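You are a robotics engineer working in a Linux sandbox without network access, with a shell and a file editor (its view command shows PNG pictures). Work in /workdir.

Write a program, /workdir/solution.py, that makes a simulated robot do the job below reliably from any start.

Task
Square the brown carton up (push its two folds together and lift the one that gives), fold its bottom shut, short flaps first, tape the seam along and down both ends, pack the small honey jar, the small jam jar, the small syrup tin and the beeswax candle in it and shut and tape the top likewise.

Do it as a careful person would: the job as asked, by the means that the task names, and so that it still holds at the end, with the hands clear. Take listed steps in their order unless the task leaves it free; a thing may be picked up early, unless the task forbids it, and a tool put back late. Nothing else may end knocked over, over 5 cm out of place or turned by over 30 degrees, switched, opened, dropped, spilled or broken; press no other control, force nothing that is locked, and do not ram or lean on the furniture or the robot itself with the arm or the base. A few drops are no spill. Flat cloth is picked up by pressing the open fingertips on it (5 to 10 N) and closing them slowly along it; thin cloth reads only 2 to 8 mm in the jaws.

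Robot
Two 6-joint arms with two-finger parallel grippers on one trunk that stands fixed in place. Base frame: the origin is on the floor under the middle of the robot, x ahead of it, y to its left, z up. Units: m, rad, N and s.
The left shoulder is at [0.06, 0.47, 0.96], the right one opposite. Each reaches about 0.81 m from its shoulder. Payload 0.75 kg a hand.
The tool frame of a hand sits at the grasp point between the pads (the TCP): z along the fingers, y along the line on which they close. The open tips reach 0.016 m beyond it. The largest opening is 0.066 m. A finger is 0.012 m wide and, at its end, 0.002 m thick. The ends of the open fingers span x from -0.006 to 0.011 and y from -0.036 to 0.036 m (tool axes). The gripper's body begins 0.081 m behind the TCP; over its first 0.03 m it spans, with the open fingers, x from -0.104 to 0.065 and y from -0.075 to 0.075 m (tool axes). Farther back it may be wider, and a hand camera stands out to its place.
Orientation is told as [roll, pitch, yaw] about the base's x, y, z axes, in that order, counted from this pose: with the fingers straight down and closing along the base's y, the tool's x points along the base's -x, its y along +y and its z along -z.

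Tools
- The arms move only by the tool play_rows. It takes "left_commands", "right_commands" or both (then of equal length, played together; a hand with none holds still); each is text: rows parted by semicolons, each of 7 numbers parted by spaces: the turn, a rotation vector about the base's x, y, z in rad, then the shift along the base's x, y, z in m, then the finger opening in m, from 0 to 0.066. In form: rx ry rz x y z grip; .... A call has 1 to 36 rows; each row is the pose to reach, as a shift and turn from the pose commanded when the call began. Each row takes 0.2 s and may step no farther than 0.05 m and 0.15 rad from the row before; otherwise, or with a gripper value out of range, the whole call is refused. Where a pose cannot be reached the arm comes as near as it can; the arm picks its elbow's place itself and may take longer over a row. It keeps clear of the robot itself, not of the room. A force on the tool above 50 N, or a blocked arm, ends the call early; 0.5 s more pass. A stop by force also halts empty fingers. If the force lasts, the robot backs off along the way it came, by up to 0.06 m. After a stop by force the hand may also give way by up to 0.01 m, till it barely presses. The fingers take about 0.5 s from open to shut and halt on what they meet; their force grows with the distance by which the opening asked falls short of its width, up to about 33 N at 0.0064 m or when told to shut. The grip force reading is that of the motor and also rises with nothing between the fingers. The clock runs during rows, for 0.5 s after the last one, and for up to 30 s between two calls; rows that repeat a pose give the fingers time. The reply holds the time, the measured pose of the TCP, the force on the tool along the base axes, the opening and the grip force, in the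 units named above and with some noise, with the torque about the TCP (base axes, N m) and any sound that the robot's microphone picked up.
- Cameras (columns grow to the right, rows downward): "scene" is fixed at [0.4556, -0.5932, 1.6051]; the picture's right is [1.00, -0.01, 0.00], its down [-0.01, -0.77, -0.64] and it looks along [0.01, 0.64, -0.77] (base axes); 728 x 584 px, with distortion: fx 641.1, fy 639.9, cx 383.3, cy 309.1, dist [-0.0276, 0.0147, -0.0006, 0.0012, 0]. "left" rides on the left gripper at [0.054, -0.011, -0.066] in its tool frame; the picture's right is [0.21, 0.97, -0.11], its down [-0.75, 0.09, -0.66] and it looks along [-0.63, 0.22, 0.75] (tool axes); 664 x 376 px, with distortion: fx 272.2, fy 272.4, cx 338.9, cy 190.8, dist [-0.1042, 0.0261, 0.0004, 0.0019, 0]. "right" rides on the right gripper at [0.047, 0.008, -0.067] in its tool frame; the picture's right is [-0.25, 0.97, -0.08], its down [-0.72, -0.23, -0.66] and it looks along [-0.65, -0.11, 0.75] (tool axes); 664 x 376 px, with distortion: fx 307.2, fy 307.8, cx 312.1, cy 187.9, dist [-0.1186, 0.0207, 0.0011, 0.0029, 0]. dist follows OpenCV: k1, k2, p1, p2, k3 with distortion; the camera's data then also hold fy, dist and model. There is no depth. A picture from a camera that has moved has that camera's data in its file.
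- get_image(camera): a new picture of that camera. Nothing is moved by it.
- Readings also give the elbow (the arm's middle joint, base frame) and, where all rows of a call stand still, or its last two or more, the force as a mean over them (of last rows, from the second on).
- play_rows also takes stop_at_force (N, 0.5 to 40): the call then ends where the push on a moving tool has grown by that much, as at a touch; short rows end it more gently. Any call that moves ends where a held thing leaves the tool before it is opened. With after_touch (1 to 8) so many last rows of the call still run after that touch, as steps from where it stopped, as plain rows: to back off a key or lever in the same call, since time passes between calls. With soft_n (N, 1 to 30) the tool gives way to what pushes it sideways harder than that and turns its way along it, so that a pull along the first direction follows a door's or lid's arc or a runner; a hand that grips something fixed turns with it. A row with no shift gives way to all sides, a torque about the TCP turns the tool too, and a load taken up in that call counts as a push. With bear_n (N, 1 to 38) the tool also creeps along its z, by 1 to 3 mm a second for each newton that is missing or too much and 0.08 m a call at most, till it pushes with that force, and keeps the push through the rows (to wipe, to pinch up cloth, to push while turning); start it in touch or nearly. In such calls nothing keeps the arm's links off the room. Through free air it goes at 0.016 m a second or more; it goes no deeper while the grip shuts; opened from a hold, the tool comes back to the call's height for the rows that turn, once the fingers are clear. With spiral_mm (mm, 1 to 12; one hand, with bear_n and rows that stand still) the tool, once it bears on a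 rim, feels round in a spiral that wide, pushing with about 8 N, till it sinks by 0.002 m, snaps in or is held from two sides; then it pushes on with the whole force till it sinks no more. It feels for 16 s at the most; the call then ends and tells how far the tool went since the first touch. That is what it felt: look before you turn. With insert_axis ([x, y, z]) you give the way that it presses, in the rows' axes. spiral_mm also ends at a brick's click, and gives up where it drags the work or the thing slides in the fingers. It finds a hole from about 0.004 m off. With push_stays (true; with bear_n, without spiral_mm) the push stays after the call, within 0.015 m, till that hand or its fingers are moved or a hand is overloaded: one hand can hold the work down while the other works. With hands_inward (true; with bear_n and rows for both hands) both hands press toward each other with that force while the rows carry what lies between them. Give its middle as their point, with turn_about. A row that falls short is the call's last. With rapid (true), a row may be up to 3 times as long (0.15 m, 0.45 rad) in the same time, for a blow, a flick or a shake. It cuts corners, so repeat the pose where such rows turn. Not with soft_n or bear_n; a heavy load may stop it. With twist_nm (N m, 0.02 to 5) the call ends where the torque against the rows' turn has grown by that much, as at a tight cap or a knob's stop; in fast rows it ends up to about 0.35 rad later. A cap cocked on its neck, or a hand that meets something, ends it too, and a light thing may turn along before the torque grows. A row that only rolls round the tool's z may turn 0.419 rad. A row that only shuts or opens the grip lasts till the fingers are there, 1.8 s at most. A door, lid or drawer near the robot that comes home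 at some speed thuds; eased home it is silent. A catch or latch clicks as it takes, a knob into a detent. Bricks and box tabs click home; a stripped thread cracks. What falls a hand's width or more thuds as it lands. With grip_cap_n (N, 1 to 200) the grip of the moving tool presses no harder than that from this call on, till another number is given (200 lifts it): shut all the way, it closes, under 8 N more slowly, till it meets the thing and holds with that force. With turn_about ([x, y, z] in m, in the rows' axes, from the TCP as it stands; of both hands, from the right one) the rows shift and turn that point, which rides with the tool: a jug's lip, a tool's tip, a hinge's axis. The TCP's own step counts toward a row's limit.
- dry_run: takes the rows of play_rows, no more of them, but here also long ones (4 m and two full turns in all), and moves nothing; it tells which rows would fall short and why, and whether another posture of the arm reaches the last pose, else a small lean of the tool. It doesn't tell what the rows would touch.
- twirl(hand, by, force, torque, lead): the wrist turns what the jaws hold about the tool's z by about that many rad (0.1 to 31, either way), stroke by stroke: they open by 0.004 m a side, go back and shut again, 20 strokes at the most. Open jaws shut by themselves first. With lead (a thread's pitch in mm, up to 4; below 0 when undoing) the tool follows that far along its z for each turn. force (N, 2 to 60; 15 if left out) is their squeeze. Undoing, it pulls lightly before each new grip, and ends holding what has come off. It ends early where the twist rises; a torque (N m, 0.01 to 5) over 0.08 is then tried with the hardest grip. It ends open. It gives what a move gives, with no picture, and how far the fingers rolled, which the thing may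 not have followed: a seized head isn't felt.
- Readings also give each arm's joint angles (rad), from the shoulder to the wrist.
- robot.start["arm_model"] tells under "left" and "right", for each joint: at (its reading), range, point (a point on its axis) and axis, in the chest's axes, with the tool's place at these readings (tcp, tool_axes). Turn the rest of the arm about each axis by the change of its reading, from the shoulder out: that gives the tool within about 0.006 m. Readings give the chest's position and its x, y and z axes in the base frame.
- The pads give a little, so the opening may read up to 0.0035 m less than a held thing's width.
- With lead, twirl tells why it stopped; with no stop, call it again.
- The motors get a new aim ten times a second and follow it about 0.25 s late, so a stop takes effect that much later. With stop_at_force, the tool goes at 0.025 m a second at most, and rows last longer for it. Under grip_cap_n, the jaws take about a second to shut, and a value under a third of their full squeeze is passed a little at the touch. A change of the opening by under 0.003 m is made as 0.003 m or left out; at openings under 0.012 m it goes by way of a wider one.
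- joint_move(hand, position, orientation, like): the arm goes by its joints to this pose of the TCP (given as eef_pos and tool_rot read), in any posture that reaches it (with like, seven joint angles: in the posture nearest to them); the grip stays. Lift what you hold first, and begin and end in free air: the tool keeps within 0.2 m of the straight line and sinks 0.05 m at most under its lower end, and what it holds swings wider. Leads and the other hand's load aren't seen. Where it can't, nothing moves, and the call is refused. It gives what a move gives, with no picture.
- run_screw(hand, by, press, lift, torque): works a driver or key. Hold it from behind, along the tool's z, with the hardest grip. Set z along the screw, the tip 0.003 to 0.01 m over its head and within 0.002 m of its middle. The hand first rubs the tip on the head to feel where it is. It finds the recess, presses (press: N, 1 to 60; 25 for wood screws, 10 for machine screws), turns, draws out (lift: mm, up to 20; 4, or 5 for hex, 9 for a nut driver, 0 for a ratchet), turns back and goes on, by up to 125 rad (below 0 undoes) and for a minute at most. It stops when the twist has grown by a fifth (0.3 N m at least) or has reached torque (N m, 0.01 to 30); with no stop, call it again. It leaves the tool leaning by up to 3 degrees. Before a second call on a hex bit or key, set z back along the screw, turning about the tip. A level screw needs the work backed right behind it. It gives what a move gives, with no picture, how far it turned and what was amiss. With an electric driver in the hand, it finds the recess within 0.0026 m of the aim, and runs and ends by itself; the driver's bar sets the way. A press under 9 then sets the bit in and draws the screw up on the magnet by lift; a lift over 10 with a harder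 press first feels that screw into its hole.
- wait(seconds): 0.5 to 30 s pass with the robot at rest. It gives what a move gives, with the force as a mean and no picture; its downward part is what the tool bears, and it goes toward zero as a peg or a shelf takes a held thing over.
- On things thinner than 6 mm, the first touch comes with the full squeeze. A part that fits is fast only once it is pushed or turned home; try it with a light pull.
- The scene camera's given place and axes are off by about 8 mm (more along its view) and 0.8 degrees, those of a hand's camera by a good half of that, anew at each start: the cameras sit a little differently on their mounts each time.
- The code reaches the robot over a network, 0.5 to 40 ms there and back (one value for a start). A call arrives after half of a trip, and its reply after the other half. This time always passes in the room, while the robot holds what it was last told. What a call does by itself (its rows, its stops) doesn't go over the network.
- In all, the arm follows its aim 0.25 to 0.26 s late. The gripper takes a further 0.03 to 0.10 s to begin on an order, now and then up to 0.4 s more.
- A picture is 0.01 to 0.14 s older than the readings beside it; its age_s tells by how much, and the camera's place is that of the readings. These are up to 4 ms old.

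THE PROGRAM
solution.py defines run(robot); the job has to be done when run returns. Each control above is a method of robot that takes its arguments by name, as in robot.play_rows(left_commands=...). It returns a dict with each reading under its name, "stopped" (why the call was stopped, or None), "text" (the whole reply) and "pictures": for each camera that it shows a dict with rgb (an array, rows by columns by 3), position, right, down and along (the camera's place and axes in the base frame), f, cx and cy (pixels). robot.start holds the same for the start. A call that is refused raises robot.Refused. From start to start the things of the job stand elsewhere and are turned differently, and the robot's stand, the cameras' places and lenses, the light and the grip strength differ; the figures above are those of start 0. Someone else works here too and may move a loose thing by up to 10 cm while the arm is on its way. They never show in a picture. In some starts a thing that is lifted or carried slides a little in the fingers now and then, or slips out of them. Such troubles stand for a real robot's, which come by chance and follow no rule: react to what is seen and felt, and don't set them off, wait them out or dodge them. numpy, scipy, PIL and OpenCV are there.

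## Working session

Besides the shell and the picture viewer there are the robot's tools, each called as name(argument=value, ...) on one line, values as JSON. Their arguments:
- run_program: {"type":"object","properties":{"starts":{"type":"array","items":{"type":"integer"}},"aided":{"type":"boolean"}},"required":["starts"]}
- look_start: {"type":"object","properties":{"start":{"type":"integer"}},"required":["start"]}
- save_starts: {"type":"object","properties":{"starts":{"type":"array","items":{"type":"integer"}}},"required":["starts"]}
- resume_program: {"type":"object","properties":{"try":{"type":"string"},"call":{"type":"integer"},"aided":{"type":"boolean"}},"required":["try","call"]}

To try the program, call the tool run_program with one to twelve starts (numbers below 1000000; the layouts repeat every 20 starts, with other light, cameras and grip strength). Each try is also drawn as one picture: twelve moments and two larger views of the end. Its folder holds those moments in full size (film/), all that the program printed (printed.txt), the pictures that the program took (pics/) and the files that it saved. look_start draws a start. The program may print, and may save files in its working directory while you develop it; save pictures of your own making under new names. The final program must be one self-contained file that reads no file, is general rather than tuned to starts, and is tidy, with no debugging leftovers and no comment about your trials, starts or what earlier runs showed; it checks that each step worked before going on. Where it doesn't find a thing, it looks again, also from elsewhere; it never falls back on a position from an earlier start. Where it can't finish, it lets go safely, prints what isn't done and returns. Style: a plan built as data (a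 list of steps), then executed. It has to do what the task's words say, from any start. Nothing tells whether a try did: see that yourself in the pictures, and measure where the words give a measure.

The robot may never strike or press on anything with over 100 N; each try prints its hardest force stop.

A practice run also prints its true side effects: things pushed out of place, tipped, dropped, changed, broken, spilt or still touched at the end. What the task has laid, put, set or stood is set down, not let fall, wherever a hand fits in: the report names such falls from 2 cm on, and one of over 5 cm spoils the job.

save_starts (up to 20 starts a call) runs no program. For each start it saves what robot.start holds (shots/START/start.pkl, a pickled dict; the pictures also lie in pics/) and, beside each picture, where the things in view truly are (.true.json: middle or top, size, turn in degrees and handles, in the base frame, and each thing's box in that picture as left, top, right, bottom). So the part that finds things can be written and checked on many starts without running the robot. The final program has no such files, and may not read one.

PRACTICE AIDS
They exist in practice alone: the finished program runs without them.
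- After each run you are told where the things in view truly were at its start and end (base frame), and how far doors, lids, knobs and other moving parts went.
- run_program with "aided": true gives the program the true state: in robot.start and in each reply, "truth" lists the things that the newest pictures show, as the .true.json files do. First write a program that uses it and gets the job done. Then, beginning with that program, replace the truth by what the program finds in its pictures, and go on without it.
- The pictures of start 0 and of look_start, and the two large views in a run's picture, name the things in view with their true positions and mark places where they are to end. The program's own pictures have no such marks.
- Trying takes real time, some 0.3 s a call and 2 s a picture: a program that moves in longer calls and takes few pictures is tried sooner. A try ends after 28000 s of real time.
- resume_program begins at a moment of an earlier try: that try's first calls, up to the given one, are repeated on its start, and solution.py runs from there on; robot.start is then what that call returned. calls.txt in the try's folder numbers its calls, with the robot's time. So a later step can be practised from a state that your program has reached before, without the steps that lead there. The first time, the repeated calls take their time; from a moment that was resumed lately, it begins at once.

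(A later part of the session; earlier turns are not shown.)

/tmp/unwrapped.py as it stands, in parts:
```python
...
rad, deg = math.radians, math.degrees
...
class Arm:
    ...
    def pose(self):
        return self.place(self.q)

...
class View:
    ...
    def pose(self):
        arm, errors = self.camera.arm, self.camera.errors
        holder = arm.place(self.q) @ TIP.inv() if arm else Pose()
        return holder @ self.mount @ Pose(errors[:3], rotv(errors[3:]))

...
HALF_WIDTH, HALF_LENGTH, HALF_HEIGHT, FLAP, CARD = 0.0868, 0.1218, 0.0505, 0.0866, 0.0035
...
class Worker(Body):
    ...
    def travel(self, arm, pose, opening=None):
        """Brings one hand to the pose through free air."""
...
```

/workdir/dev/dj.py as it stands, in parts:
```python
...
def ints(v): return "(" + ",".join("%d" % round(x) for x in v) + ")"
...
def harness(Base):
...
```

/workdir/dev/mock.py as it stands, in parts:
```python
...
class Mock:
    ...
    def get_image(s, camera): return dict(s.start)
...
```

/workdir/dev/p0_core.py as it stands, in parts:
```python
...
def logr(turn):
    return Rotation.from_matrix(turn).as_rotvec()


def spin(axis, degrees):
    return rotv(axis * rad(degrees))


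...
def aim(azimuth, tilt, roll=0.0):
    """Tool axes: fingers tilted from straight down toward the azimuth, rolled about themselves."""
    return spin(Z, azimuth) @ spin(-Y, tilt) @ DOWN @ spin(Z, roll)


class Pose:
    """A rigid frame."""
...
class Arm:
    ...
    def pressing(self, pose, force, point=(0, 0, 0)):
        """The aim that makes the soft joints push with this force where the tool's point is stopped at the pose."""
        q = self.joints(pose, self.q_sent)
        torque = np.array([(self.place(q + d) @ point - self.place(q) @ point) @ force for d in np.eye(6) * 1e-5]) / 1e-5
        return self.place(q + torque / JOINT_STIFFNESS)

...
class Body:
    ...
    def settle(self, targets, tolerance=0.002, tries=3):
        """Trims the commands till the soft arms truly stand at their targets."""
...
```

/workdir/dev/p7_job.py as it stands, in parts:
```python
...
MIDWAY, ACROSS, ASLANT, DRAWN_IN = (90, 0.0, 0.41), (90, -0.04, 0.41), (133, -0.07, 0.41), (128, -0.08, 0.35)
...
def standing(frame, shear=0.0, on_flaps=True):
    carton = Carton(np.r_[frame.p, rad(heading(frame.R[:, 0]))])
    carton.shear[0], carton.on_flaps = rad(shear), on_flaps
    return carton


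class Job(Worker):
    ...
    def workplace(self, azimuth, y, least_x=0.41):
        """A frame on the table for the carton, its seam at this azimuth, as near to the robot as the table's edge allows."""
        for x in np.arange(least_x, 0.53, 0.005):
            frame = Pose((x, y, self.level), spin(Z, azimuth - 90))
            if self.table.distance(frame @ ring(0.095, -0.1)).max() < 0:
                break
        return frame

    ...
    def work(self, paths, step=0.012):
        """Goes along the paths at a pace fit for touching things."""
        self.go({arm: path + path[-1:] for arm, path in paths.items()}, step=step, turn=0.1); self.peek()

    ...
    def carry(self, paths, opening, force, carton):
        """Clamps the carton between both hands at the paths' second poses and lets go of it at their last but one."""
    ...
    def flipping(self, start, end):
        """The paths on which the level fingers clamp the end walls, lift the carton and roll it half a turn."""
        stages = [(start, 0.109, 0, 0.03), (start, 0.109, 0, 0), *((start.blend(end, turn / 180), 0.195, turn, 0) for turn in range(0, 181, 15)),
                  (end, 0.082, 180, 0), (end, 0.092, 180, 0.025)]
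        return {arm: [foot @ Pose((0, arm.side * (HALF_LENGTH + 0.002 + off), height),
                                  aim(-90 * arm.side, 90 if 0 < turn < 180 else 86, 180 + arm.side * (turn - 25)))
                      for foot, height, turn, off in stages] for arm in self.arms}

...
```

View /workdir/my/a.png

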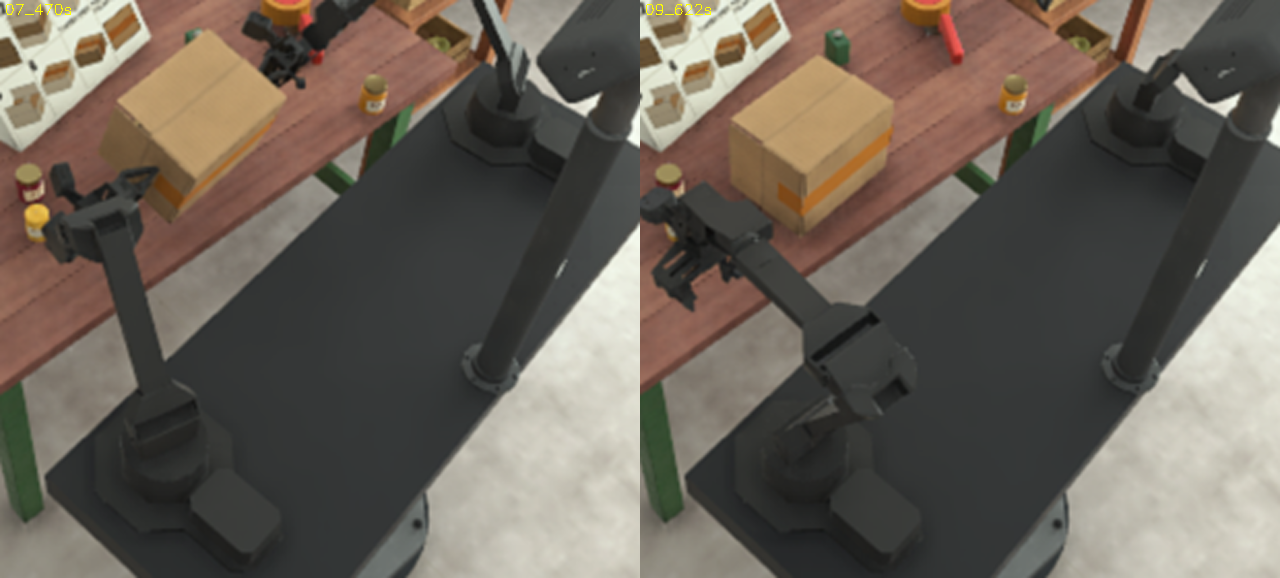

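```bash
cd /workdir/dev; cat mkx mkd mkf; ls x*.py | tail -5; cat p5_robot.py; sed -n '/^class Body/,$p' p0_core.py
```

```text
#!/bin/bash
# mkx file.py : dev solution = parts + harness + experiment file
cd /workdir/dev; cat p[0-9]_*.py dj.py "$@" > ../solution.py; python3 -m py_compile ../solution.py; date
#!/bin/bash
# mkd [last step] : dev solution with the harness
cd /workdir/dev; (cat p[0-9]_*.py dj.py; echo "def run(robot): dev_run(robot, \"${1:-clear}\")") > ../solution.py; python3 -m py_compile ../solution.py; date
#!/usr/bin/env python3
"""the final build: the parts without the notes, wrapped; mkf [target]"""
import ast, glob, re, sys, textwrap
W = 120
s = "".join(open(f).read() for f in sorted(glob.glob("/workdir/dev/p[0-9]_*.py")))
D = r"(?:self\.(?:say|mark|peek|gunsay)|note|note_\w+)\("
s = re.sub(r"(?m)^ *(?:else: )?" + D + r".*\n", "", s)
s = re.sub(r"(?m); " + D + r".*$", "", s)
def scan(line, stack):
    """break candidates (index, open columns) and the brackets left open"""
    stack, out, q = list(stack), [], None
    for i, c in enumerate(line):
        if q: q = None if c == q else q
        elif c in "\"'": q = c
        elif c in "([{": stack.append(i)
        elif c in ")]}": stack.pop()
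        elif c == " " and stack and line[:i].strip(): out.append((i, list(stack)))
    return out, stack
def kind(line, i):
    rest = line[i + 1:]
    for k, words in ((0, ("for ",)), (0.3, ("if ", "and ", "or ")), (0.6, ("+ ", "& ", "| ", "else "))):
        if rest.startswith(words): return k
    if line[i - 1] == "," and not re.search(r"(for|lambda) [\w, ()*]*$", line[:i].rsplit(" in ", 1)[-1]): return 0.4
out, stack, todo, doc = [], [], s.split("\n"), False
while todo:
    line = todo.pop(0); ind = " " * (len(line) - len(line.lstrip())); t = line.strip()
    if t.count('"""') == 1: doc = not doc
    if t.startswith("#"): out += textwrap.wrap(t[2:], W, initial_indent=ind + "# ", subsequent_indent=ind + "# "); continue
    if doc or '"""' in t:
        if len(line) > W and t.count('"""') == 2: out += textwrap.wrap(t[:-3], W - 8, initial_indent=ind, subsequent_indent=ind) + [ind + '"""']
        else: out += textwrap.wrap(t, W if len(line) <= W else W - 8, initial_indent=ind, subsequent_indent=ind) or [""]
        continue
    if len(line) > W:
        c = [(len(st) * 1.0 + kind(line, i) + 1.5 * (st[-1] + len(line) - i > W) + abs(i - (st[-1] + len(line) - i)) / 400, i, st[-1] + 1)
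             for i, st in scan(line, stack)[0] if i <= W and kind(line, i) is not None and i - st[-1] > 10]
        if c:
            _, i, col = min(c); todo.insert(0, " " * col + line[i + 1:]); line = line[:i]
    stack = scan(line, stack)[1]; out.append(line)
t = "\n".join(out)
def shape(x): return re.sub(r"(\\n| )+", "", ast.dump(ast.parse(x)))
assert shape(s) == shape(t)
open(sys.argv[1] if len(sys.argv) > 1 else "/workdir/solution.py", "w").write(t); open("/tmp/unwrapped.py", "w").write(s)
print(t.count("\n"), "lines; longest", sorted(map(len, out))[-5:])
x.py
x1.py


# ---------------------------------------------------------------- keeping clear

FINGER_BALLS = vec((0, 0, -0.005, 0.005), (0, 0.003, -0.025, 0.011), (0, 0.006, -0.05, 0.016), (0, 0.008, -0.075, 0.022))
RAIL_BALLS = vec((0.016, 0.062, -0.11, 0.016), (-0.016, 0.062, -0.11, 0.016), (0, 0.03, -0.115, 0.03))
BODY_BALLS = vec((-0.088, 0, -0.131, 0.03), (-0.05, 0, -0.145, 0.022), (0.05, 0, -0.093, 0.021),
                 (0, 0, -0.135, 0.036), (0, 0, -0.18, 0.036), (0, 0, -0.216, 0.036))
STAND = Solid(Pose((0, 0, 0.4)), (0.18, 0.62, 0.435))


def carried(balls, pose):
    return np.column_stack([pose @ balls[:, :3], balls[:, 3]])


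def hand_balls(pose, opening):
    """The hand as rows of (x, y, z, radius)."""
    half = np.vstack([FINGER_BALLS + (0, opening / 2, 0, 0), RAIL_BALLS])
    return carried(np.vstack([half, half * (1, -1, 1, 1), BODY_BALLS]), pose)


def suits_table(pose):
    """Whether a hand at this pose over the table closes level and keeps off it."""
    return abs(pose.R[2, 1]) < 0.1 and np.all(hand_balls(pose, OPEN) @ (0, 0, 1, -1) > 0.003)


def arm_balls(arm, q, opening):
    """The hand, what it holds, and the links."""
    pose = arm.place(q)
    wrist = pose @ vec(0, 0, -0.216)
    elbow = arm.shoulder + rotv(Z * q[0]) @ vec(math.sin(q[1] + CRANK), 0, math.cos(q[1] + CRANK)) * UPPER_ARM
    links = np.column_stack([stroke(wrist, elbow, 7)[1:], np.full(6, 0.034)])
    return np.vstack([hand_balls(pose, opening), carried(arm.bulk, pose), links])


def gaps(balls, solids):
    """How near the balls come to each solid."""
    return np.array([np.min(solid.distance(balls[:, :3]) - balls[:, 3]) for solid in solids])


def gap(balls, solids):
    return gaps(balls, solids).min(initial=1.0)


class Balls:
    """Balls as an obstacle."""

    def __init__(self, balls):
        self.balls = balls

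    def distance(self, points):
        return np.min(np.linalg.norm(points[:, None] - self.balls[:, :3], axis=-1) - self.balls[:, 3], axis=1)


def ease(arm, pose, near=RELAXED):
    """How far the joints stay from their ends, and the wrist from straight, at this pose; below 0 it is out of reach."""
    q = arm.joints(pose, near)
    return min(np.min(q - JOINT_LOW), np.min(JOINT_HIGH - q), q[4] * np.sign(near[4]) - LEAST_BEND - 0.04)


def route(arm, end, opening, solids, margin=0.02, dodges=()):
    """Postures that lead the arm from its aim to the end posture by straight ways of the joints, clear of the solids."""
    start = arm.q_sent
    needed = np.minimum.reduce([gaps(arm_balls(arm, q, opening), solids) - 0.004 for q in (start, end)] + [np.full(len(solids), margin)])
    stops = []
    for q in (start, end):
        pose = arm.place(q)
        inward = unit((arm.shoulder - pose.p) * (1, 1, 0))
        for shift in (pose.R[:, 2] * -0.05, Z * 0.04, Z * 0.1 + inward * 0.02, Z * 0.18 + inward * 0.06, Z * 0.1 + inward * 0.12,
                      Z * 0.26 + inward * 0.12, *dodges):
            stops.append(arm.joints(pose + shift, q))
        stops += [np.r_[q[0], lift, elbow, q[3:]] for lift, elbow in ((-0.6, 2.1), (-0.4, 1.6), (-0.9, 2.0))]
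    nodes = [start, end] + [q for q in stops if np.all((q > JOINT_LOW) & (q < JOINT_HIGH)) and q[4] * np.sign(start[4]) > 0.2]

    def is_clear(a, b):
        between = np.linspace(a, b, 3 + int(np.sum(np.abs(b - a) * JOINT_SWEEP) / 0.02))
        return np.all(gaps(np.vstack([arm_balls(arm, q, opening) for q in between]), solids) >= needed)

    def length(i, j):
        return norm((nodes[i] - nodes[j]) * JOINT_SWEEP) + 0.02

    queue, reached = [(0.0, 0.0, [0])], set()
    while queue:
        _, so_far, path = heapq.heappop(queue)
        if path[-1] in reached or (len(path) > 1 and not is_clear(nodes[path[-2]], nodes[path[-1]])):
            continue
        if path[-1] == 1:
            return [nodes[i] for i in path[1:]]
        reached.add(path[-1])
        for i in set(range(len(nodes))) - reached:
            heapq.heappush(queue, (so_far + length(path[-1], i) + length(i, 1), so_far + length(path[-1], i), path + [i]))
    return None
class Body:
    """Both arms, moved through lists of waypoints: poses, openings, or (pose, opening) pairs."""

    heard = ""
    # The share of their force that the hard pushes are given; each stop by force lowers it.
    firmness = 1.0

    def __init__(self, robot):
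        self.robot = robot
        self.left, self.right = (Arm(name, robot.start) for name in HANDS)
        self.arms = (self.left, self.right)
        self.reply = robot.start

    def go(self, paths, step=0.03, turn=0.12, by_joints=False):
        """Plays the paths in step with each other."""
        rows = {arm: [] for arm in paths}
        now = {arm: (arm.goal, arm.q_sent, arm.grip) for arm in paths}
        for i in range(max(map(len, paths.values()))):
            ends = {arm: waypoint(path[min(i, len(path) - 1)], now[arm][0], now[arm][2]) for arm, path in paths.items()}
            count = max(math.ceil(max(norm(end.p - now[arm][0].p) / step,
                                      norm(logr(end.R @ now[arm][0].R.T)) / turn, 1) - 1e-3)
                        for arm, (end, _) in ends.items())
            for _ in range(8):
                legs = {arm: self.leg(arm, *now[arm][:2], ends[arm][0], count, by_joints) for arm in paths}
                haste = max(self.haste(arm, [now[arm][1]] + leg) for arm, leg in legs.items())
                if haste <= 1:
                    break
                count = math.ceil(count * min(haste, 1.6))
            else:
                raise Trouble("a path passes a posture that the wrist cannot follow")
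            for arm, leg in legs.items():
                rows[arm] += [(q, ends[arm][1]) for q in leg]
                now[arm] = (ends[arm][0], leg[-1], ends[arm][1])
        self.play(rows)

    @staticmethod
    def leg(arm, start, q, end, count, by_joints):
        leg = []
        last = arm.joints(end, q) if by_joints else None
        for i in range(1, count + 1):
            if by_joints:
                leg.append(q + (last - q) * i / count)
            else:
                leg.append(arm.joints(start.blend(end, i / count), leg[-1] if leg else q))
            if (np.any(leg[-1] < np.minimum(JOINT_LOW, q - 1e-3)) or np.any(leg[-1] > np.maximum(JOINT_HIGH, q + 1e-3))
                    or abs(leg[-1][4]) < min(LEAST_BEND, abs(q[4]) - 1e-3)):
                raise Trouble(f"the {arm.name} arm does not reach {end.p.round(3)} (joints {leg[-1].round(2)})")
        return leg

    @staticmethod
    def haste(arm, leg):
        """The largest step of a leg, as a share of what one row may take."""
        poses = [arm.chain(q) for q in leg]
        return max([np.abs(np.diff(leg, axis=0) / (2 * JOINT_PACE)).max()]
                   + [max(norm(b.p - a.p) / 0.047, norm(logr(b.R @ a.R.T)) / 0.143) for a, b in zip(poses, poses[1:])])

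    def play(self, rows):
        arms = list(rows)
        table = [[(arm.sent, arm.grip) for arm in arms]]
        for row in zip(*rows.values()):
            last, new = table[-1], [(arm.command(q), grip) for arm, (q, grip) in zip(arms, row)]
            parts = max(math.ceil(max(norm(b.p - a.p) / 0.049, norm(logr(b.R @ a.R.T)) / 0.147, 1))
                        for (a, _), (b, _) in zip(last, new))
            table += [[(a.blend(b, (i + 1) / parts), grip) for (a, _), (b, grip) in zip(last, new)] for i in range(parts)]
        for first in range(1, len(table), 36):
            commands = {}
            for arm, path in zip(arms, zip(*table[first:first + 36])):
                commands[arm.name + "_commands"] = "; ".join(
                    " ".join(f"{n:.5f}" for n in (*logr(pose.R @ arm.sent.R.T), *(pose.p - arm.sent.p), grip))
                    for pose, grip in path)
                arm.sent, arm.grip = path[-1]
            self.take(self.robot.play_rows(**commands))

    def swing(self, arm, pose, near=RELAXED):
        """Goes by the joints, also into another posture of the wrist."""
        q = arm.joints(pose, near)
        arm.sent, arm.adrift = arm.command(q), False
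        like = np.insert(q * vec(-arm.side, 1, 1, -arm.side, 1, -arm.side), 2, 0)
        self.take(self.robot.joint_move(hand=arm.name, position=arm.sent.p.tolist(), like=like.tolist(),
                                        orientation=Rotation.from_matrix(arm.sent.R @ DOWN).as_euler("xyz").tolist()))

    def take(self, reply):
        self.reply = reply
        self.heard += "".join(line for line in reply["text"].splitlines() if line.startswith("heard"))
        for arm in self.arms:
            arm.read(reply)
        if reply["stopped"]:
            self.firmness *= 0.87 if "force" in reply["stopped"] else 1
            for arm in self.arms:
                arm.hold_here()
            raise Trouble(f"the move was {reply['stopped']}")

    def settle(self, targets, tolerance=0.002, tries=3):
        """Trims the commands till the soft arms truly stand at their targets."""
        for _ in range(tries):
            paths = {}
            for arm, target in targets.items():
                shift, turn = target.p - arm.pose.p, logr(target.R @ arm.pose.R.T)
                if norm(shift) > 0.04:
                    raise Trouble(f"the {arm.name} hand is held up")
                if norm(shift) > tolerance or norm(turn) > 12 * tolerance:
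                    paths[arm] = [Pose(arm.goal.p + 0.9 * shift, rotv(0.8 * turn) @ arm.goal.R)]
            if not paths:
                return
            self.go(paths)
```

```bash
cd /workdir/dev; cat > x.py <<'EOF'

def run(robot):
    j = harness(Job)(robot)
    def ang(tag):
        j.robot.get_image(camera="scene"); T = j.robot.fresh
        try:
            a, b = np.array(T["front wall"]["centre"]), np.array(T["back wall"]["centre"])
        except KeyError:
            print(tag, list(T)); 
            a, b = (np.array(T["left wall"]["centre"]) + np.array(T["right wall"]["centre"])) / 2, np.array(T["back wall"]["centre"])
        print(tag, "angle %.0f" % deg(math.atan2((b - a)[2], (b - a)[0])), ints(a * 1000), ints(b * 1000), "hands", ints(j.left.pose.p * 1000), ints(j.right.pose.p * 1000), "roll %.0f" % deg(j.left.q[5] + 0.81))
    take = j.take
    def take2(r):
        take(r); ang("call")
    j.take = take2
    place = j.workplace(*MIDWAY)
    j.carry(j.flipping(j.carton.foot, place), 0.05, 10, standing(place, 0, False))
    j.robot.get_image(camera="left")
EOF
./mkx x.py
```

```text
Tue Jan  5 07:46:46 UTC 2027
```

resume_program(try="132_start955", call=220, aided=true)

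```text
start 955: the program crashed; ended at 453 s after 2 calls; force stops 0; side effects: none; picture: runs/133_start955/film.png
truly, at the start (base frame, m): brown carton middle [0.446, -0.018, 0.733], turned -98.0 degrees; small honey jar middle [0.365, -0.369, 0.765], turned -106.0 degrees; brown carton inside top [0.402, -0.012, 0.82], turned -98.0 degrees; small jam jar middle [0.65, 0.203, 0.762], turned -90.0 degrees; small syrup tin middle [0.668, -0.295, 0.767], turned -20.0 degrees; beeswax candle middle [0.512, 0.196, 0.761], turned -111.0 degrees; brown carton back wall middle [0.421, -0.186, 0.743], turned to 178.0 degrees (shut 90.0, open 0.0); brown carton back bottom flap middle [0.328, -0.173, 0.743], turned to 0.0 degrees (shut 90.0, open 0.0); brown carton back top flap middle [0.514, -0.2, 0.743], turned to 0.0 degrees (shut 90.0, open 0.0); brown carton front bottom flap middle [0.353, -0.005, 0.733], turned to 0.0 degrees (shut 90.0, open 0.0); brown carton left wall middle [0.451, 0.016, 0.74], turned to 2.0 degrees (shut 90.0, open 0.0); brown carton left bottom flap middle [0.362, 0.03, 0.74], turned to 0.0 degrees (shut 90.0, open 0.0); brown carton front top flap middle [0.539, -0.032, 0.733], turned to 0.0 degrees (shut 90.0, open 0.0); brown carton left top flap middle [0.54, 0.003, 0.74], turned to 0.0 degrees (shut 90.0, open 0.0)
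truly, at the end (base frame, m): brown carton middle [0.318, -0.003, 0.868], turned -88.0 degrees; small honey jar middle [0.313, -0.434, 0.765], turned -106.0 degrees; brown carton inside top [0.405, -0.001, 0.912], turned -88.0 degrees; small jam jar middle [0.65, 0.203, 0.762], turned -90.0 degrees; small syrup tin middle [0.668, -0.295, 0.767], turned -20.0 degrees; beeswax candle middle [0.571, 0.256, 0.761], turned -111.0 degrees; brown carton left wall middle [0.402, 0.118, 0.868], turned to 87.8 degrees (shut 90.0, open 0.0); brown carton left top flap middle [0.402, 0.118, 0.778], turned to 0.0 degrees (shut 90.0, open 0.0); brown carton left bottom flap middle [0.401, 0.075, 0.915], turned to 90.0 degrees (shut 90.0, open 0.0); brown carton front bottom flap middle [0.361, -0.002, 0.918], turned to 90.2 degrees (shut 90.0, open 0.0); brown carton back wall middle [0.492, -0.005, 0.868], turned to 92.2 degrees (shut 90.0, open 0.0); brown carton back bottom flap middle [0.449, -0.006, 0.918], turned to 90.3 degrees (shut 90.0, open 0.0); brown carton front top flap middle [0.317, -0.003, 0.774], turned to -0.8 degrees (shut 90.0, open 0.0); brown carton right bottom flap middle [0.409, -0.083, 0.915], turned to 90.0 degrees (shut 90.0, open 0.0); brown carton right wall middle [0.408, -0.126, 0.868], turned to 87.8 degrees (shut 90.0, open 0.0); brown carton right top flap middle [0.408, -0.126, 0.778], turned to 0.0 degrees (shut 90.0, open 0.0)
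truly, parts that move: brown carton back wall turns from 90 (shut) to 0 (open) degrees: 178 at the start, 85.4 to 178 on the way, 92.2 at the end; brown carton back bottom flap turns from 90 (shut) to 0 (open) degrees: 0 at the start, -1 to 90.3 on the way, 90.3 at the end; brown carton back top flap turns from 90 (shut) to 0 (open) degrees: 0 at the start, -0.4 to 2.9 on the way, 1.4 at the end; brown carton front bottom flap turns from 90 (shut) to 0 (open) degrees: 0 at the start, -1.4 to 90.3 on the way, 90.2 at the end; brown carton left wall turns from 90 (shut) to 0 (open) degrees: 2 at the start, 2 to 94.6 on the way, 87.8 at the end; brown carton left bottom flap turns from 90 (shut) to 0 (open) degrees: 0 at the start, 0 to 139.7 on the way, 90 at the end; brown carton front top flap turns from 90 (shut) to 0 (open) degrees: 0 at the start, -1.1 to 1.8 on the way, -0.8 at the end; brown carton left top flap turns from 90 (shut) to 0 (open) degrees: 0 at the start, 0 to 0 on the way, 0 at the end
resumed 132_start955 across 0.0004
call ['brown carton', 'small honey jar', 'inside', 'small jam jar', 'small syrup tin', 'beeswax candle', 'left wall', 'left top flap', 'left bottom flap', 'front bottom flap', 'back wall', 'back bottom flap', 'front top flap', 'back top flap', 'right bottom flap']
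Traceback (most recent call last):
  File "solution.py", line 2478, in ang
    a, b = np.array(T["front wall"]["centre"]), np.array(T["back wall"]["centre"])
                    ~^^^^^^^^^^^^^^
KeyError: 'front wall'

During handling of the above exception, another exception occurred:

Traceback (most recent call last):
  File "solution.py", line 2488, in run
    j.carry(j.flipping(j.carton.foot, place), 0.05, 10, standing(place, 0, False))
    ~~~~~~~^^^^^^^^^^^^^^^^^^^^^^^^^^^^^^^^^^^^^^^^^^^^^^^^^^^^^^^^^^^^^^^^^^^^^^^
  File "solution.py", line 1799, in carry
    self.travel(arm, path[0], opening)
    ~~~~~~~~~~~^^^^^^^^^^^^^^^^^^^^^^^
  File "solution.py", line 1292, in travel
    self.go({arm: path + path[-1:]}, by_joints=True, step=0.045 * pace, turn=0.14 * pace)
    ~~~~~~~^^^^^^^^^^^^^^^^^^^^^^^^^^^^^^^^^^^^^^^^^^^^^^^^^^^^^^^^^^^^^^^^^^^^^^^^^^^^^^
  File "solution.py", line 240, in go
    self.play(rows)
    ~~~~~~~~~^^^^^^
  File "solution.py", line 278, in play
    self.take(self.robot.play_rows(**commands))
    ~~~~~~~~~^^^^^^^^^^^^^^^^^^^^^^^^^^^^^^^^^^
  File "solution.py", line 2485, in take2
    take(r); ang("call")
             ~~~^^^^^^^^
  File "solution.py", line 2481, in ang
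    a, b = (np.array(T["left wall"]["centre"]) + np.array(T["right wall"]["centre"])) / 2, np.array(T["back wall"]["centre"])
                                                          ~^^^^^^^^^^^^^^
KeyError: 'right wall'
```

```bash
cd /workdir/dev; cat > x.py <<'EOF'

def run(robot):
    j = harness(Job)(robot)
    def ang(tag):
        T = {}
        for c in ("scene", "left", "right"):
            j.robot.get_image(camera=c); T.update(j.robot.fresh)
        print(tag, *["%s%s" % (k[:7], ints(np.array(T[k]["centre"]) * 1000)) for k in ("brown carton", "back wall", "left wall", "right wall") if k in T], "hands", ints(j.left.pose.p * 1000), ints(j.right.pose.p * 1000), "roll %.0f" % deg(j.left.q[5] + 0.81))
    take = j.take
    def take2(r):
        take(r)
        if r["clock"] > 461: ang("call")
    j.take = take2
    place = j.workplace(*MIDWAY)
    j.carry(j.flipping(j.carton.foot, place), 0.05, 10, standing(place, 0, False))
EOF
./mkx x.py
```

```text
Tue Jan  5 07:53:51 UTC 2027
```

resume_program(try="132_start955", call=220, aided=true)

```text
start 955: the program ran to its end; ended at 476 s after 18 calls; force stops 0; side effects: gift carton back top is still touched; picture: runs/134_start955/film.png
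truly, at the start (base frame, m): brown carton middle [0.446, -0.018, 0.733], turned -98.0 degrees; small honey jar middle [0.365, -0.369, 0.765], turned -106.0 degrees; brown carton inside top [0.402, -0.012, 0.82], turned -98.0 degrees; small jam jar middle [0.65, 0.203, 0.762], turned -90.0 degrees; small syrup tin middle [0.668, -0.295, 0.767], turned -20.0 degrees; beeswax candle middle [0.512, 0.196, 0.761], turned -111.0 degrees; brown carton back wall middle [0.421, -0.186, 0.743], turned to 178.0 degrees (shut 90.0, open 0.0); brown carton back bottom flap middle [0.328, -0.173, 0.743], turned to 0.0 degrees (shut 90.0, open 0.0); brown carton back top flap middle [0.514, -0.2, 0.743], turned to 0.0 degrees (shut 90.0, open 0.0); brown carton front bottom flap middle [0.353, -0.005, 0.733], turned to 0.0 degrees (shut 90.0, open 0.0); brown carton left wall middle [0.451, 0.016, 0.74], turned to 2.0 degrees (shut 90.0, open 0.0); brown carton left bottom flap middle [0.362, 0.03, 0.74], turned to 0.0 degrees (shut 90.0, open 0.0); brown carton front top flap middle [0.539, -0.032, 0.733], turned to 0.0 degrees (shut 90.0, open 0.0); brown carton left top flap middle [0.54, 0.003, 0.74], turned to 0.0 degrees (shut 90.0, open 0.0)
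truly, at the end (base frame, m): brown carton middle [0.376, 0.011, 0.81], turned -91.0 degrees; small honey jar middle [0.313, -0.434, 0.765], turned -106.0 degrees; brown carton inside top [0.315, 0.009, 0.733], turned -91.0 degrees; small jam jar middle [0.65, 0.203, 0.762], turned -90.0 degrees; small syrup tin middle [0.668, -0.295, 0.767], turned -20.0 degrees; beeswax candle middle [0.571, 0.256, 0.761], turned -111.0 degrees; brown carton left wall middle [0.298, 0.13, 0.769], turned to 87.8 degrees (shut 90.0, open 0.0); brown carton right wall middle [0.294, -0.114, 0.779], turned to 87.8 degrees (shut 90.0, open 0.0); brown carton left top flap middle [0.262, 0.134, 0.851], turned to 0.0 degrees (shut 90.0, open 0.0); brown carton right bottom flap middle [0.313, -0.073, 0.734], turned to 90.0 degrees (shut 90.0, open 0.0); brown carton right top flap middle [0.257, -0.11, 0.861], turned to -0.0 degrees (shut 90.0, open 0.0); brown carton front bottom flap middle [0.357, 0.009, 0.746], turned to 90.2 degrees (shut 90.0, open 0.0); brown carton front top flap middle [0.337, 0.015, 0.895], turned to -0.4 degrees (shut 90.0, open 0.0); brown carton back bottom flap middle [0.277, 0.002, 0.71], turned to 90.2 degrees (shut 90.0, open 0.0); brown carton back wall middle [0.217, 0.005, 0.739], turned to 92.2 degrees (shut 90.0, open 0.0); brown carton back top flap middle [0.179, 0.009, 0.825], turned to 1.1 degrees (shut 90.0, open 0.0)
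truly, parts that move: brown carton back wall turns from 90 (shut) to 0 (open) degrees: 178 at the start, 92.2 to 178 on the way, 92.2 at the end; brown carton back bottom flap turns from 90 (shut) to 0 (open) degrees: 0 at the start, 0 to 90.3 on the way, 90.2 at the end; brown carton back top flap turns from 90 (shut) to 0 (open) degrees: 0 at the start, 0 to 1.2 on the way, 1.1 at the end; brown carton front bottom flap turns from 90 (shut) to 0 (open) degrees: 0 at the start, 0 to 90.2 on the way, 90.2 at the end; brown carton left wall turns from 90 (shut) to 0 (open) degrees: 2 at the start, 2 to 87.8 on the way, 87.8 at the end; brown carton left bottom flap turns from 90 (shut) to 0 (open) degrees: 0 at the start, 0 to 90 on the way, 90 at the end; brown carton front top flap turns from 90 (shut) to 0 (open) degrees: 0 at the start, -0.8 to 0 on the way, -0.4 at the end; brown carton left top flap turns from 90 (shut) to 0 (open) degrees: 0 at the start, 0 to 0 on the way, 0 at the end
resumed 132_start955 across 0.0004
call brown c(320,-5,869) back wa(493,-6,868) left wa(403,116,868) right w(410,-127,868) hands (407,118,839) (411,-131,839) roll 0
call brown c(422,0,832) back wa(358,-1,993) left wa(390,122,908) right w(390,-122,916) hands (410,123,921) (410,-125,924) roll 125
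call brown c(444,4,769) back wa(320,0,890) left wa(384,124,829) right w(380,-120,829) hands (413,125,817) (412,-124,816) roll 181
call brown c(376,11,810) back wa(217,5,739) left wa(298,130,769) right w(294,-114,779) hands (409,150,817) (409,-149,818) roll 181
```

```bash
cd /workdir/dev; for f in ../runs/1*_start*/notes.txt; do grep -B1 "^MARK turn_over" $f | grep "^track" | awk -v f=$(basename $(dirname $f)) '{sub("moved","",$2); print $2, f}'; done | sort -n | awk '{a=a" "$1; if ($1>14) b=b" "$2":"$1} END {print NR; print a; print b}'; sed -n '/^def aim/,/^$/p;/def pressing/,/^$/p' p0_core.py
```

```text
99
 0 0 0.64 0.65 0.66 0.67 0.67 0.67 0.67 0.68 0.68 0.69 0.69 0.71 0.71 0.73 1 1 1 1 1 1 1 1 1 1 1 2 2 2 2 2 2 2 2 2 2 2 2 2 2 2 2 2 2 2 2 2 2 2 2 2 2 2 2 2 2 2 2 3 3 3 3 3 3 3 3 3 3 3 3 3 3 3 3 3 3 4 4 4 4 4 4 4 4 4 4 5 5 5 5 5 5 5 6 6 6 8 76
 132_start955:76
def aim(azimuth, tilt, roll=0.0):
    """Tool axes: fingers tilted from straight down toward the azimuth, rolled about themselves."""
    return spin(Z, azimuth) @ spin(-Y, tilt) @ DOWN @ spin(Z, roll)

    def pressing(self, pose, force, point=(0, 0, 0)):
        """The aim that makes the soft joints push with this force where the tool's point is stopped at the pose."""
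        q = self.joints(pose, self.q_sent)
        torque = np.array([(self.place(q + d) @ point - self.place(q) @ point) @ force for d in np.eye(6) * 1e-5]) / 1e-5
        return self.place(q + torque / JOINT_STIFFNESS)
```

```bash
cd /workdir/dev; grep -n "JOINT_STIFFNESS =" p0_core.py; sed -n '/^class Arm/,/^def waypoint/p' p0_core.py; cat > x.py <<'EOF'

def run(robot):
    j = harness(Job)(robot)
    def ang():
        j.robot.get_image(camera="scene"); T = j.robot.fresh
        for s in ("right", "left", "back"):
            if s + " wall" in T and s + " top flap" in T:
                d = np.array(T[s + " top flap"]["centre"]) - np.array(T[s + " wall"]["centre"])
                return (deg(math.atan2(d[2], d[0])) + 90 + 45) % 360 - 45
        return -999
    foot = j.carton.foot
    F, W = 10, 0.05
    def hand(arm, h, turn, rock=0, off=0):
        return foot @ Pose((0, arm.side * (HALF_LENGTH + 0.002 + off), h), aim(-90 * arm.side, 90, 180 + arm.side * (turn - 25)) @ spin(X, rock * arm.side))
    def move(*stages):
        j.work({arm: [arm.pressing(hand(arm, *s), foot.R[:, 1] * -arm.side * F) for s in stages] for arm in j.arms})
        s = stages[-1]; a = ang()
        print(s, "angle %.0f" % a, *["%s rock %.1f M%.2f" % (arm.name[0], deg(logr(hand(arm, *s[:2]).R.T @ arm.pose.R)[0]) * arm.side, np.array(j.reply[arm.name + "_moment"]) @ arm.pose.R[:, 0] * arm.side) for arm in j.arms])
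        return a
    for arm in j.arms: j.travel(arm, hand(arm, 0.109, 0, 0, 0.03), W)
    j.settle({arm: hand(arm, 0.109, 0, 0, 0.03) for arm in j.arms}, 0.003, 1)
    j.work({arm: [hand(arm, 0.109, 0)] for arm in j.arms})
    print("tip +y of left at", ints(j.left.pose.R[:, 1] * 100), "rock+ leads +y tip of left")
    move((0.109, 0)); move((0.195, 0))
    for t in range(30, 181, 30): move((0.195, t - 15), (0.195, t))
    for sign in (1, -1):
        a0 = move((0.195, 180, 0))
        for r in (2, 4, 6, 8):
            if abs(move((0.195, 180, sign * r)) - a0) > 6: break
EOF
./mkx x.py
```

```text
99:JOINT_STIFFNESS = vec(200, 265, 227, 30, 60, 20)
class Arm:
    """One arm. Its poses are those of the point between the fingertips, as they truly lie."""

    def __init__(self, name, start):
        self.name = name
        self.side = 1 if name == "left" else -1
        self.shoulder = vec(0.06, 0.47 * self.side, 0.96)
        self.errors = np.zeros(12)
        self.load = (0.0, np.zeros(3))
        self.bulk = np.zeros((0, 4))
        self.read(start)
        self.hold_here()
        self.grip = min(self.width, OPEN) if start[name + "_gripper_force"] < 4 else 0.0

    def read(self, reply):
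        name = self.name
        self.reading = Pose(reply[name + "_eef_pos"],
                            Rotation.from_euler("xyz", reply[name + "_tool_rot"]).as_matrix() @ DOWN)
        near = np.array(reply[name + "_joint angles"])[[0, 1, 3, 4, 5, 6]]
        near[[0, 3, 5]] *= -self.side
        self.q = self.solve(self.reading, near) if abs(near[4]) > 0.3 and near[2] > 0.6 else near
        self.force = np.array(reply[name + "_contact_force"])
        self.width = reply[name + "_grip_width"]

    def hold_here(self):
        """After a stop the robot holds the arm by an aim of its own, which is only roughly known till the next swing."""
        self.q_sent, self.lead, self.adrift = self.q, np.zeros(6), True
        self.sent = self.command(self.q)

    def levers(self, q, point):
        """The arm of a weight at this point of the tool about each joint."""
        height = (self.chain(q) @ point)[2]
        return np.array([height - (self.chain(q + d) @ point)[2] for d in np.eye(6) * 1e-5]) / 1e-5

    def command(self, q):
        """Takes q as the next aim; returns the pose to ask for, ahead of the joints' friction and sag."""
        self.lead = np.clip(self.lead + (q - self.q_sent) / 0.0015, -1, 1)
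        self.q_sent = q
        own = self.levers(q, vec(0, 0, -0.11))
        sag = JOINT_SAG * own + self.load[0] * self.levers(q, self.load[1]) / JOINT_STIFFNESS
        return self.chain(q - sag + self.lead * (JOINT_DRAG + JOINT_DRAG_BY_LEVER * np.abs(own)))

    def chain(self, q):
        """The TCP as the motors would read it at these joint angles."""
        waist = rotv(Z * q[0])
        forearm = waist @ rotv(Y * (q[1] + q[2]))
        R = forearm @ rotv(Z * q[3]) @ rotv(Y * q[4]) @ rotv(Z * q[5])
        upper = waist @ vec(math.sin(q[1] + CRANK), 0, math.cos(q[1] + CRANK))
        return Pose(self.shoulder + upper * UPPER_ARM + forearm[:, 2] * FOREARM + R[:, 2] * WRIST_TO_TCP, R)

    def solve(self, tcp, near):
        wrist = tcp.p - tcp.R[:, 2] * WRIST_TO_TCP - self.shoulder
        d = min(max(norm(wrist), 0.05), UPPER_ARM + FOREARM - 1e-5)
        waist = math.atan2(wrist[1], wrist[0])
        lift = (math.atan2(norm(wrist[:2]), wrist[2]) - CRANK
                - math.acos((UPPER_ARM ** 2 + d * d - FOREARM ** 2) / (2 * UPPER_ARM * d)))
        elbow = CRANK + math.acos((d * d - UPPER_ARM ** 2 - FOREARM ** 2) / (2 * UPPER_ARM * FOREARM))
        M = (rotv(Z * waist) @ rotv(Y * (lift + elbow))).T @ tcp.R
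        twist, bend = math.atan2(M[1, 2], M[0, 2]), math.acos(min(1.0, max(-1.0, M[2, 2])))
        roll = math.atan2(M[2, 1], -M[2, 0])
        if near[4] < 0:
            twist, bend, roll = wrap(twist + np.pi), -bend, wrap(roll + np.pi)
        return vec(waist, lift, elbow, twist, bend, roll)

    def place(self, q, errors=None):
        """The true fingertip pose at these joint readings."""
        e = self.errors if errors is None else errors
        return self.chain(q + e[:6]) @ Pose(R=rotv(e[6:9])) @ TIP + e[9:12]

    def joints(self, pose, near=RELAXED):
        e = self.errors
        return self.solve((pose + -e[9:12]) @ TIP.inv() @ Pose(R=rotv(-e[6:9])), near) - e[:6]

    def pressing(self, pose, force, point=(0, 0, 0)):
        """The aim that makes the soft joints push with this force where the tool's point is stopped at the pose."""
        q = self.joints(pose, self.q_sent)
        torque = np.array([(self.place(q + d) @ point - self.place(q) @ point) @ force for d in np.eye(6) * 1e-5]) / 1e-5
        return self.place(q + torque / JOINT_STIFFNESS)

    def strain(self, q):
        """The torque that the arm's weight and its load put on the shoulder."""
        own = 6.05 * math.sin(q[1] + 0.165) + 3.43 * math.sin(q[1] + q[2])
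        return own + self.load[0] * self.levers(q, self.load[1])[1]

    @property
    def pose(self):
        return self.place(self.q)

    @property
    def goal(self):
        return self.place(self.q_sent)

    @property
    def has_card(self):
        return 0.001 < self.width < 0.006


def waypoint(point, pose, opening):
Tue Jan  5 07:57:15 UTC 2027
```

resume_program(try="132_start955", call=220, aided=true)

```text
start 955: the program ran to its end; ended at 484 s after 34 calls; force stops 0; side effects: gift carton right is still touched; gift carton left is still touched; gift carton does not stay where it was left; picture: runs/135_start955/film.png
truly, at the start (base frame, m): brown carton middle [0.446, -0.018, 0.733], turned -98.0 degrees; small honey jar middle [0.365, -0.369, 0.765], turned -106.0 degrees; brown carton inside top [0.402, -0.012, 0.82], turned -98.0 degrees; small jam jar middle [0.65, 0.203, 0.762], turned -90.0 degrees; small syrup tin middle [0.668, -0.295, 0.767], turned -20.0 degrees; beeswax candle middle [0.512, 0.196, 0.761], turned -111.0 degrees; brown carton back wall middle [0.421, -0.186, 0.743], turned to 178.0 degrees (shut 90.0, open 0.0); brown carton back bottom flap middle [0.328, -0.173, 0.743], turned to 0.0 degrees (shut 90.0, open 0.0); brown carton back top flap middle [0.514, -0.2, 0.743], turned to 0.0 degrees (shut 90.0, open 0.0); brown carton front bottom flap middle [0.353, -0.005, 0.733], turned to 0.0 degrees (shut 90.0, open 0.0); brown carton left wall middle [0.451, 0.016, 0.74], turned to 2.0 degrees (shut 90.0, open 0.0); brown carton left bottom flap middle [0.362, 0.03, 0.74], turned to 0.0 degrees (shut 90.0, open 0.0); brown carton front top flap middle [0.539, -0.032, 0.733], turned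 to 0.0 degrees (shut 90.0, open 0.0); brown carton left top flap middle [0.54, 0.003, 0.74], turned to 0.0 degrees (shut 90.0, open 0.0)
truly, at the end (base frame, m): brown carton middle [0.485, -0.002, 0.876], turned -90.0 degrees; small honey jar middle [0.313, -0.434, 0.765], turned -106.0 degrees; small jam jar middle [0.65, 0.203, 0.762], turned -90.0 degrees; small syrup tin middle [0.668, -0.295, 0.767], turned -20.0 degrees; beeswax candle middle [0.571, 0.256, 0.761], turned -111.0 degrees; brown carton left wall middle [0.399, 0.117, 0.891], turned to 87.8 degrees (shut 90.0, open 0.0); brown carton right wall middle [0.4, -0.127, 0.894], turned to 87.8 degrees (shut 90.0, open 0.0); brown carton left top flap middle [0.416, 0.118, 0.979], turned to 0.0 degrees (shut 90.0, open 0.0); brown carton right top flap middle [0.417, -0.126, 0.982], turned to 0.0 degrees (shut 90.0, open 0.0); brown carton left bottom flap middle [0.392, 0.073, 0.845], turned to 89.9 degrees (shut 90.0, open 0.0); brown carton right bottom flap middle [0.389, -0.084, 0.847], turned to 89.9 degrees (shut 90.0, open 0.0); brown carton front bottom flap middle [0.433, -0.002, 0.834], turned to 90.2 degrees (shut 90.0, open 0.0); brown carton back wall middle [0.314, -0.008, 0.908], turned to 92.2 degrees (shut 90.0, open 0.0); brown carton back bottom flap middle [0.347, -0.009, 0.851], turned to 90.2 degrees (shut 90.0, open 0.0); brown carton back top flap middle [0.332, -0.007, 1.001], turned to 0.3 degrees (shut 90.0, open 0.0); brown carton front top flap middle [0.503, -0.001, 0.968], turned to -0.8 degrees (shut 90.0, open 0.0)
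truly, parts that move: brown carton back wall turns from 90 (shut) to 0 (open) degrees: 178 at the start, 92.2 to 178 on the way, 92.2 at the end; brown carton back bottom flap turns from 90 (shut) to 0 (open) degrees: 0 at the start, 0 to 90.3 on the way, 90.2 at the end; brown carton back top flap turns from 90 (shut) to 0 (open) degrees: 0 at the start, 0 to 0.3 on the way, 0.3 at the end; brown carton front bottom flap turns from 90 (shut) to 0 (open) degrees: 0 at the start, 0 to 90.2 on the way, 90.2 at the end; brown carton left wall turns from 90 (shut) to 0 (open) degrees: 2 at the start, 2 to 87.8 on the way, 87.8 at the end; brown carton left bottom flap turns from 90 (shut) to 0 (open) degrees: 0 at the start, 0 to 90 on the way, 89.9 at the end; brown carton front top flap turns from 90 (shut) to 0 (open) degrees: 0 at the start, -0.8 to 0 on the way, -0.8 at the end; brown carton left top flap turns from 90 (shut) to 0 (open) degrees: 0 at the start, 0 to 0 on the way, 0 at the end
resumed 132_start955 across 0.0004
tip +y of left at (-90,-3,43) rock+ leads +y tip of left
(0.109, 0) angle 0 l rock 0.2 M0.23 r rock 0.1 M0.07
(0.195, 0) angle -1 l rock -0.2 M-0.25 r rock 0.4 M-0.24
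(0.195, 30) angle 30 l rock -0.1 M-0.03 r rock 0.1 M0.17
(0.195, 60) angle 61 l rock -0.1 M0.07 r rock 0.0 M0.03
(0.195, 90) angle 94 l rock -0.3 M0.19 r rock -0.2 M0.05
(0.195, 120) angle 125 l rock -0.3 M0.29 r rock -0.2 M0.42
(0.195, 150) angle 155 l rock -0.1 M-0.06 r rock -0.2 M0.42
(0.195, 180) angle 184 l rock -0.4 M-0.06 r rock 0.1 M0.37
(0.195, 180, 0) angle 184 l rock -0.4 M-0.03 r rock 0.1 M0.35
(0.195, 180, 2) angle 185 l rock 1.6 M-0.56 r rock 1.6 M-0.48
(0.195, 180, 4) angle 184 l rock 3.6 M-0.57 r rock 3.5 M-0.50
(0.195, 180, 6) angle 185 l rock 5.5 M-0.59 r rock 5.1 M-0.53
(0.195, 180, 8) angle 185 l rock 7.3 M-0.64 r rock 6.9 M-0.52
(0.195, 180, 0) angle 186 l rock -0.1 M0.25 r rock 0.2 M0.43
(0.195, 180, -2) angle 170 l rock -1.9 M0.42 r rock -1.7 M0.53
```

```bash
cd /workdir/dev; cat > x.py <<'EOF'

def run(robot):
    j = harness(Job)(robot)
    def ang():
        j.robot.get_image(camera="scene"); T = j.robot.fresh
        for s in ("right", "left", "back"):
            if s + " wall" in T and s + " top flap" in T:
                d = np.array(T[s + " top flap"]["centre"]) - np.array(T[s + " wall"]["centre"])
                return (deg(math.atan2(d[2], d[0])) + 90 + 45) % 360 - 45, s[0] + ints(np.array(T[s + " wall"]["centre"]) * 1000)
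        return -999, ""
    foot = j.carton.foot
    W = 0.0
    def hand(arm, h, turn, rock=0, nod=0, F=10, off=0):
        return foot @ Pose((0, arm.side * (HALF_LENGTH + 0.002 + off), h), aim(-90 * arm.side, 90, 180 + arm.side * (turn - 25)) @ spin(X, rock * arm.side) @ spin(Y, nod))
    def move(*stages):
        j.work({arm: [arm.pressing(hand(arm, *s), foot.R[:, 1] * -arm.side * (s[4] if len(s) > 4 else 10)) for s in stages] for arm in j.arms})
        s = stages[-1]; a, c = ang()
        print(s[1:], "angle %.0f" % a, c)
        return a
    for arm in j.arms: j.travel(arm, hand(arm, 0.109, 0, off=0.03), W)
    j.settle({arm: hand(arm, 0.109, 0, off=0.03) for arm in j.arms}, 0.003, 1)
    j.work({arm: [hand(arm, 0.109, 0)] for arm in j.arms})
    move((0.109, 0)); move((0.195, 0))
    for t in range(45, 91, 45): a0 = move((0.195, t - 30), (0.195, t - 15), (0.195, t))
    for s in ((4, 0), (-4, 0), (0, 4), (0, -4), (0, 8), (0, -8), (8, 0), (-8, 0), (0, 4, 8), (0, 4, 6), (0, 4, 4), (0, 4, 2)):
        if abs(move((0.195, 90, *s)) - a0) > 25: break
EOF
./mkx x.py
```

```text
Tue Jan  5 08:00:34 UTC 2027
```

resume_program(try="132_start955", call=220, aided=true)

```text
start 955: the program ran to its end; ended at 482 s after 32 calls; force stops 0; side effects: gift carton right is still touched; gift carton left is still touched; picture: runs/136_start955/film.png
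truly, at the start (base frame, m): brown carton middle [0.446, -0.018, 0.733], turned -98.0 degrees; small honey jar middle [0.365, -0.369, 0.765], turned -106.0 degrees; brown carton inside top [0.402, -0.012, 0.82], turned -98.0 degrees; small jam jar middle [0.65, 0.203, 0.762], turned -90.0 degrees; small syrup tin middle [0.668, -0.295, 0.767], turned -20.0 degrees; beeswax candle middle [0.512, 0.196, 0.761], turned -111.0 degrees; brown carton back wall middle [0.421, -0.186, 0.743], turned to 178.0 degrees (shut 90.0, open 0.0); brown carton back bottom flap middle [0.328, -0.173, 0.743], turned to 0.0 degrees (shut 90.0, open 0.0); brown carton back top flap middle [0.514, -0.2, 0.743], turned to 0.0 degrees (shut 90.0, open 0.0); brown carton front bottom flap middle [0.353, -0.005, 0.733], turned to 0.0 degrees (shut 90.0, open 0.0); brown carton left wall middle [0.451, 0.016, 0.74], turned to 2.0 degrees (shut 90.0, open 0.0); brown carton left bottom flap middle [0.362, 0.03, 0.74], turned to 0.0 degrees (shut 90.0, open 0.0); brown carton front top flap middle [0.539, -0.032, 0.733], turned to 0.0 degrees (shut 90.0, open 0.0); brown carton left top flap middle [0.54, 0.003, 0.74], turned to 0.0 degrees (shut 90.0, open 0.0)
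truly, at the end (base frame, m): brown carton middle [0.47, -0.003, 0.852], turned -90.0 degrees; small honey jar middle [0.313, -0.434, 0.765], turned -106.0 degrees; small jam jar middle [0.65, 0.203, 0.762], turned -90.0 degrees; small syrup tin middle [0.668, -0.295, 0.767], turned -20.0 degrees; beeswax candle middle [0.571, 0.256, 0.761], turned -111.0 degrees; brown carton right wall middle [0.396, -0.127, 0.899], turned to 87.8 degrees (shut 90.0, open 0.0); brown carton left wall middle [0.396, 0.117, 0.895], turned to 87.8 degrees (shut 90.0, open 0.0); brown carton right top flap middle [0.443, -0.126, 0.975], turned to 0.0 degrees (shut 90.0, open 0.0); brown carton left top flap middle [0.443, 0.118, 0.972], turned to 0.0 degrees (shut 90.0, open 0.0); brown carton left bottom flap middle [0.373, 0.073, 0.855], turned to 89.9 degrees (shut 90.0, open 0.0); brown carton back bottom flap middle [0.332, -0.009, 0.877], turned to 90.2 degrees (shut 90.0, open 0.0); brown carton back wall middle [0.322, -0.008, 0.942], turned to 92.2 degrees (shut 90.0, open 0.0); brown carton front bottom flap middle [0.407, -0.003, 0.831], turned to 90.2 degrees (shut 90.0, open 0.0); brown carton back top flap middle [0.371, -0.007, 1.022], turned to 0.6 degrees (shut 90.0, open 0.0); brown carton front top flap middle [0.519, -0.001, 0.931], turned to -0.7 degrees (shut 90.0, open 0.0)
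truly, parts that move: brown carton back wall turns from 90 (shut) to 0 (open) degrees: 178 at the start, 92.2 to 178 on the way, 92.2 at the end; brown carton back bottom flap turns from 90 (shut) to 0 (open) degrees: 0 at the start, 0 to 90.3 on the way, 90.2 at the end; brown carton back top flap turns from 90 (shut) to 0 (open) degrees: 0 at the start, 0 to 0.6 on the way, 0.6 at the end; brown carton front bottom flap turns from 90 (shut) to 0 (open) degrees: 0 at the start, 0 to 90.2 on the way, 90.2 at the end; brown carton left wall turns from 90 (shut) to 0 (open) degrees: 2 at the start, 2 to 87.8 on the way, 87.8 at the end; brown carton left bottom flap turns from 90 (shut) to 0 (open) degrees: 0 at the start, 0 to 90 on the way, 89.9 at the end; brown carton front top flap turns from 90 (shut) to 0 (open) degrees: 0 at the start, -0.8 to 0 on the way, -0.7 at the end; brown carton left top flap turns from 90 (shut) to 0 (open) degrees: 0 at the start, 0 to 0 on the way, 0 at the end
resumed 132_start955 across 0.0004
(0,) angle 0 r(408,-126,868)
(0,) angle 0 r(406,-126,947)
(45,) angle 46 r(390,-127,940)
(90,) angle 92 r(384,-127,921)
(90, 4, 0) angle 92 r(383,-127,924)
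(90, -4, 0) angle 92 r(384,-127,923)
(90, 0, 4) angle 94 r(384,-127,923)
(90, 0, -4) angle 103 r(384,-127,917)
(90, 0, 8) angle 103 r(385,-127,918)
(90, 0, -8) angle 107 r(384,-127,915)
(90, 8, 0) angle 108 r(383,-127,915)
(90, -8, 0) angle 108 r(386,-127,915)
(90, 0, 4, 8) angle 113 r(386,-127,913)
(90, 0, 4, 6) angle 148 r(396,-127,899)
```

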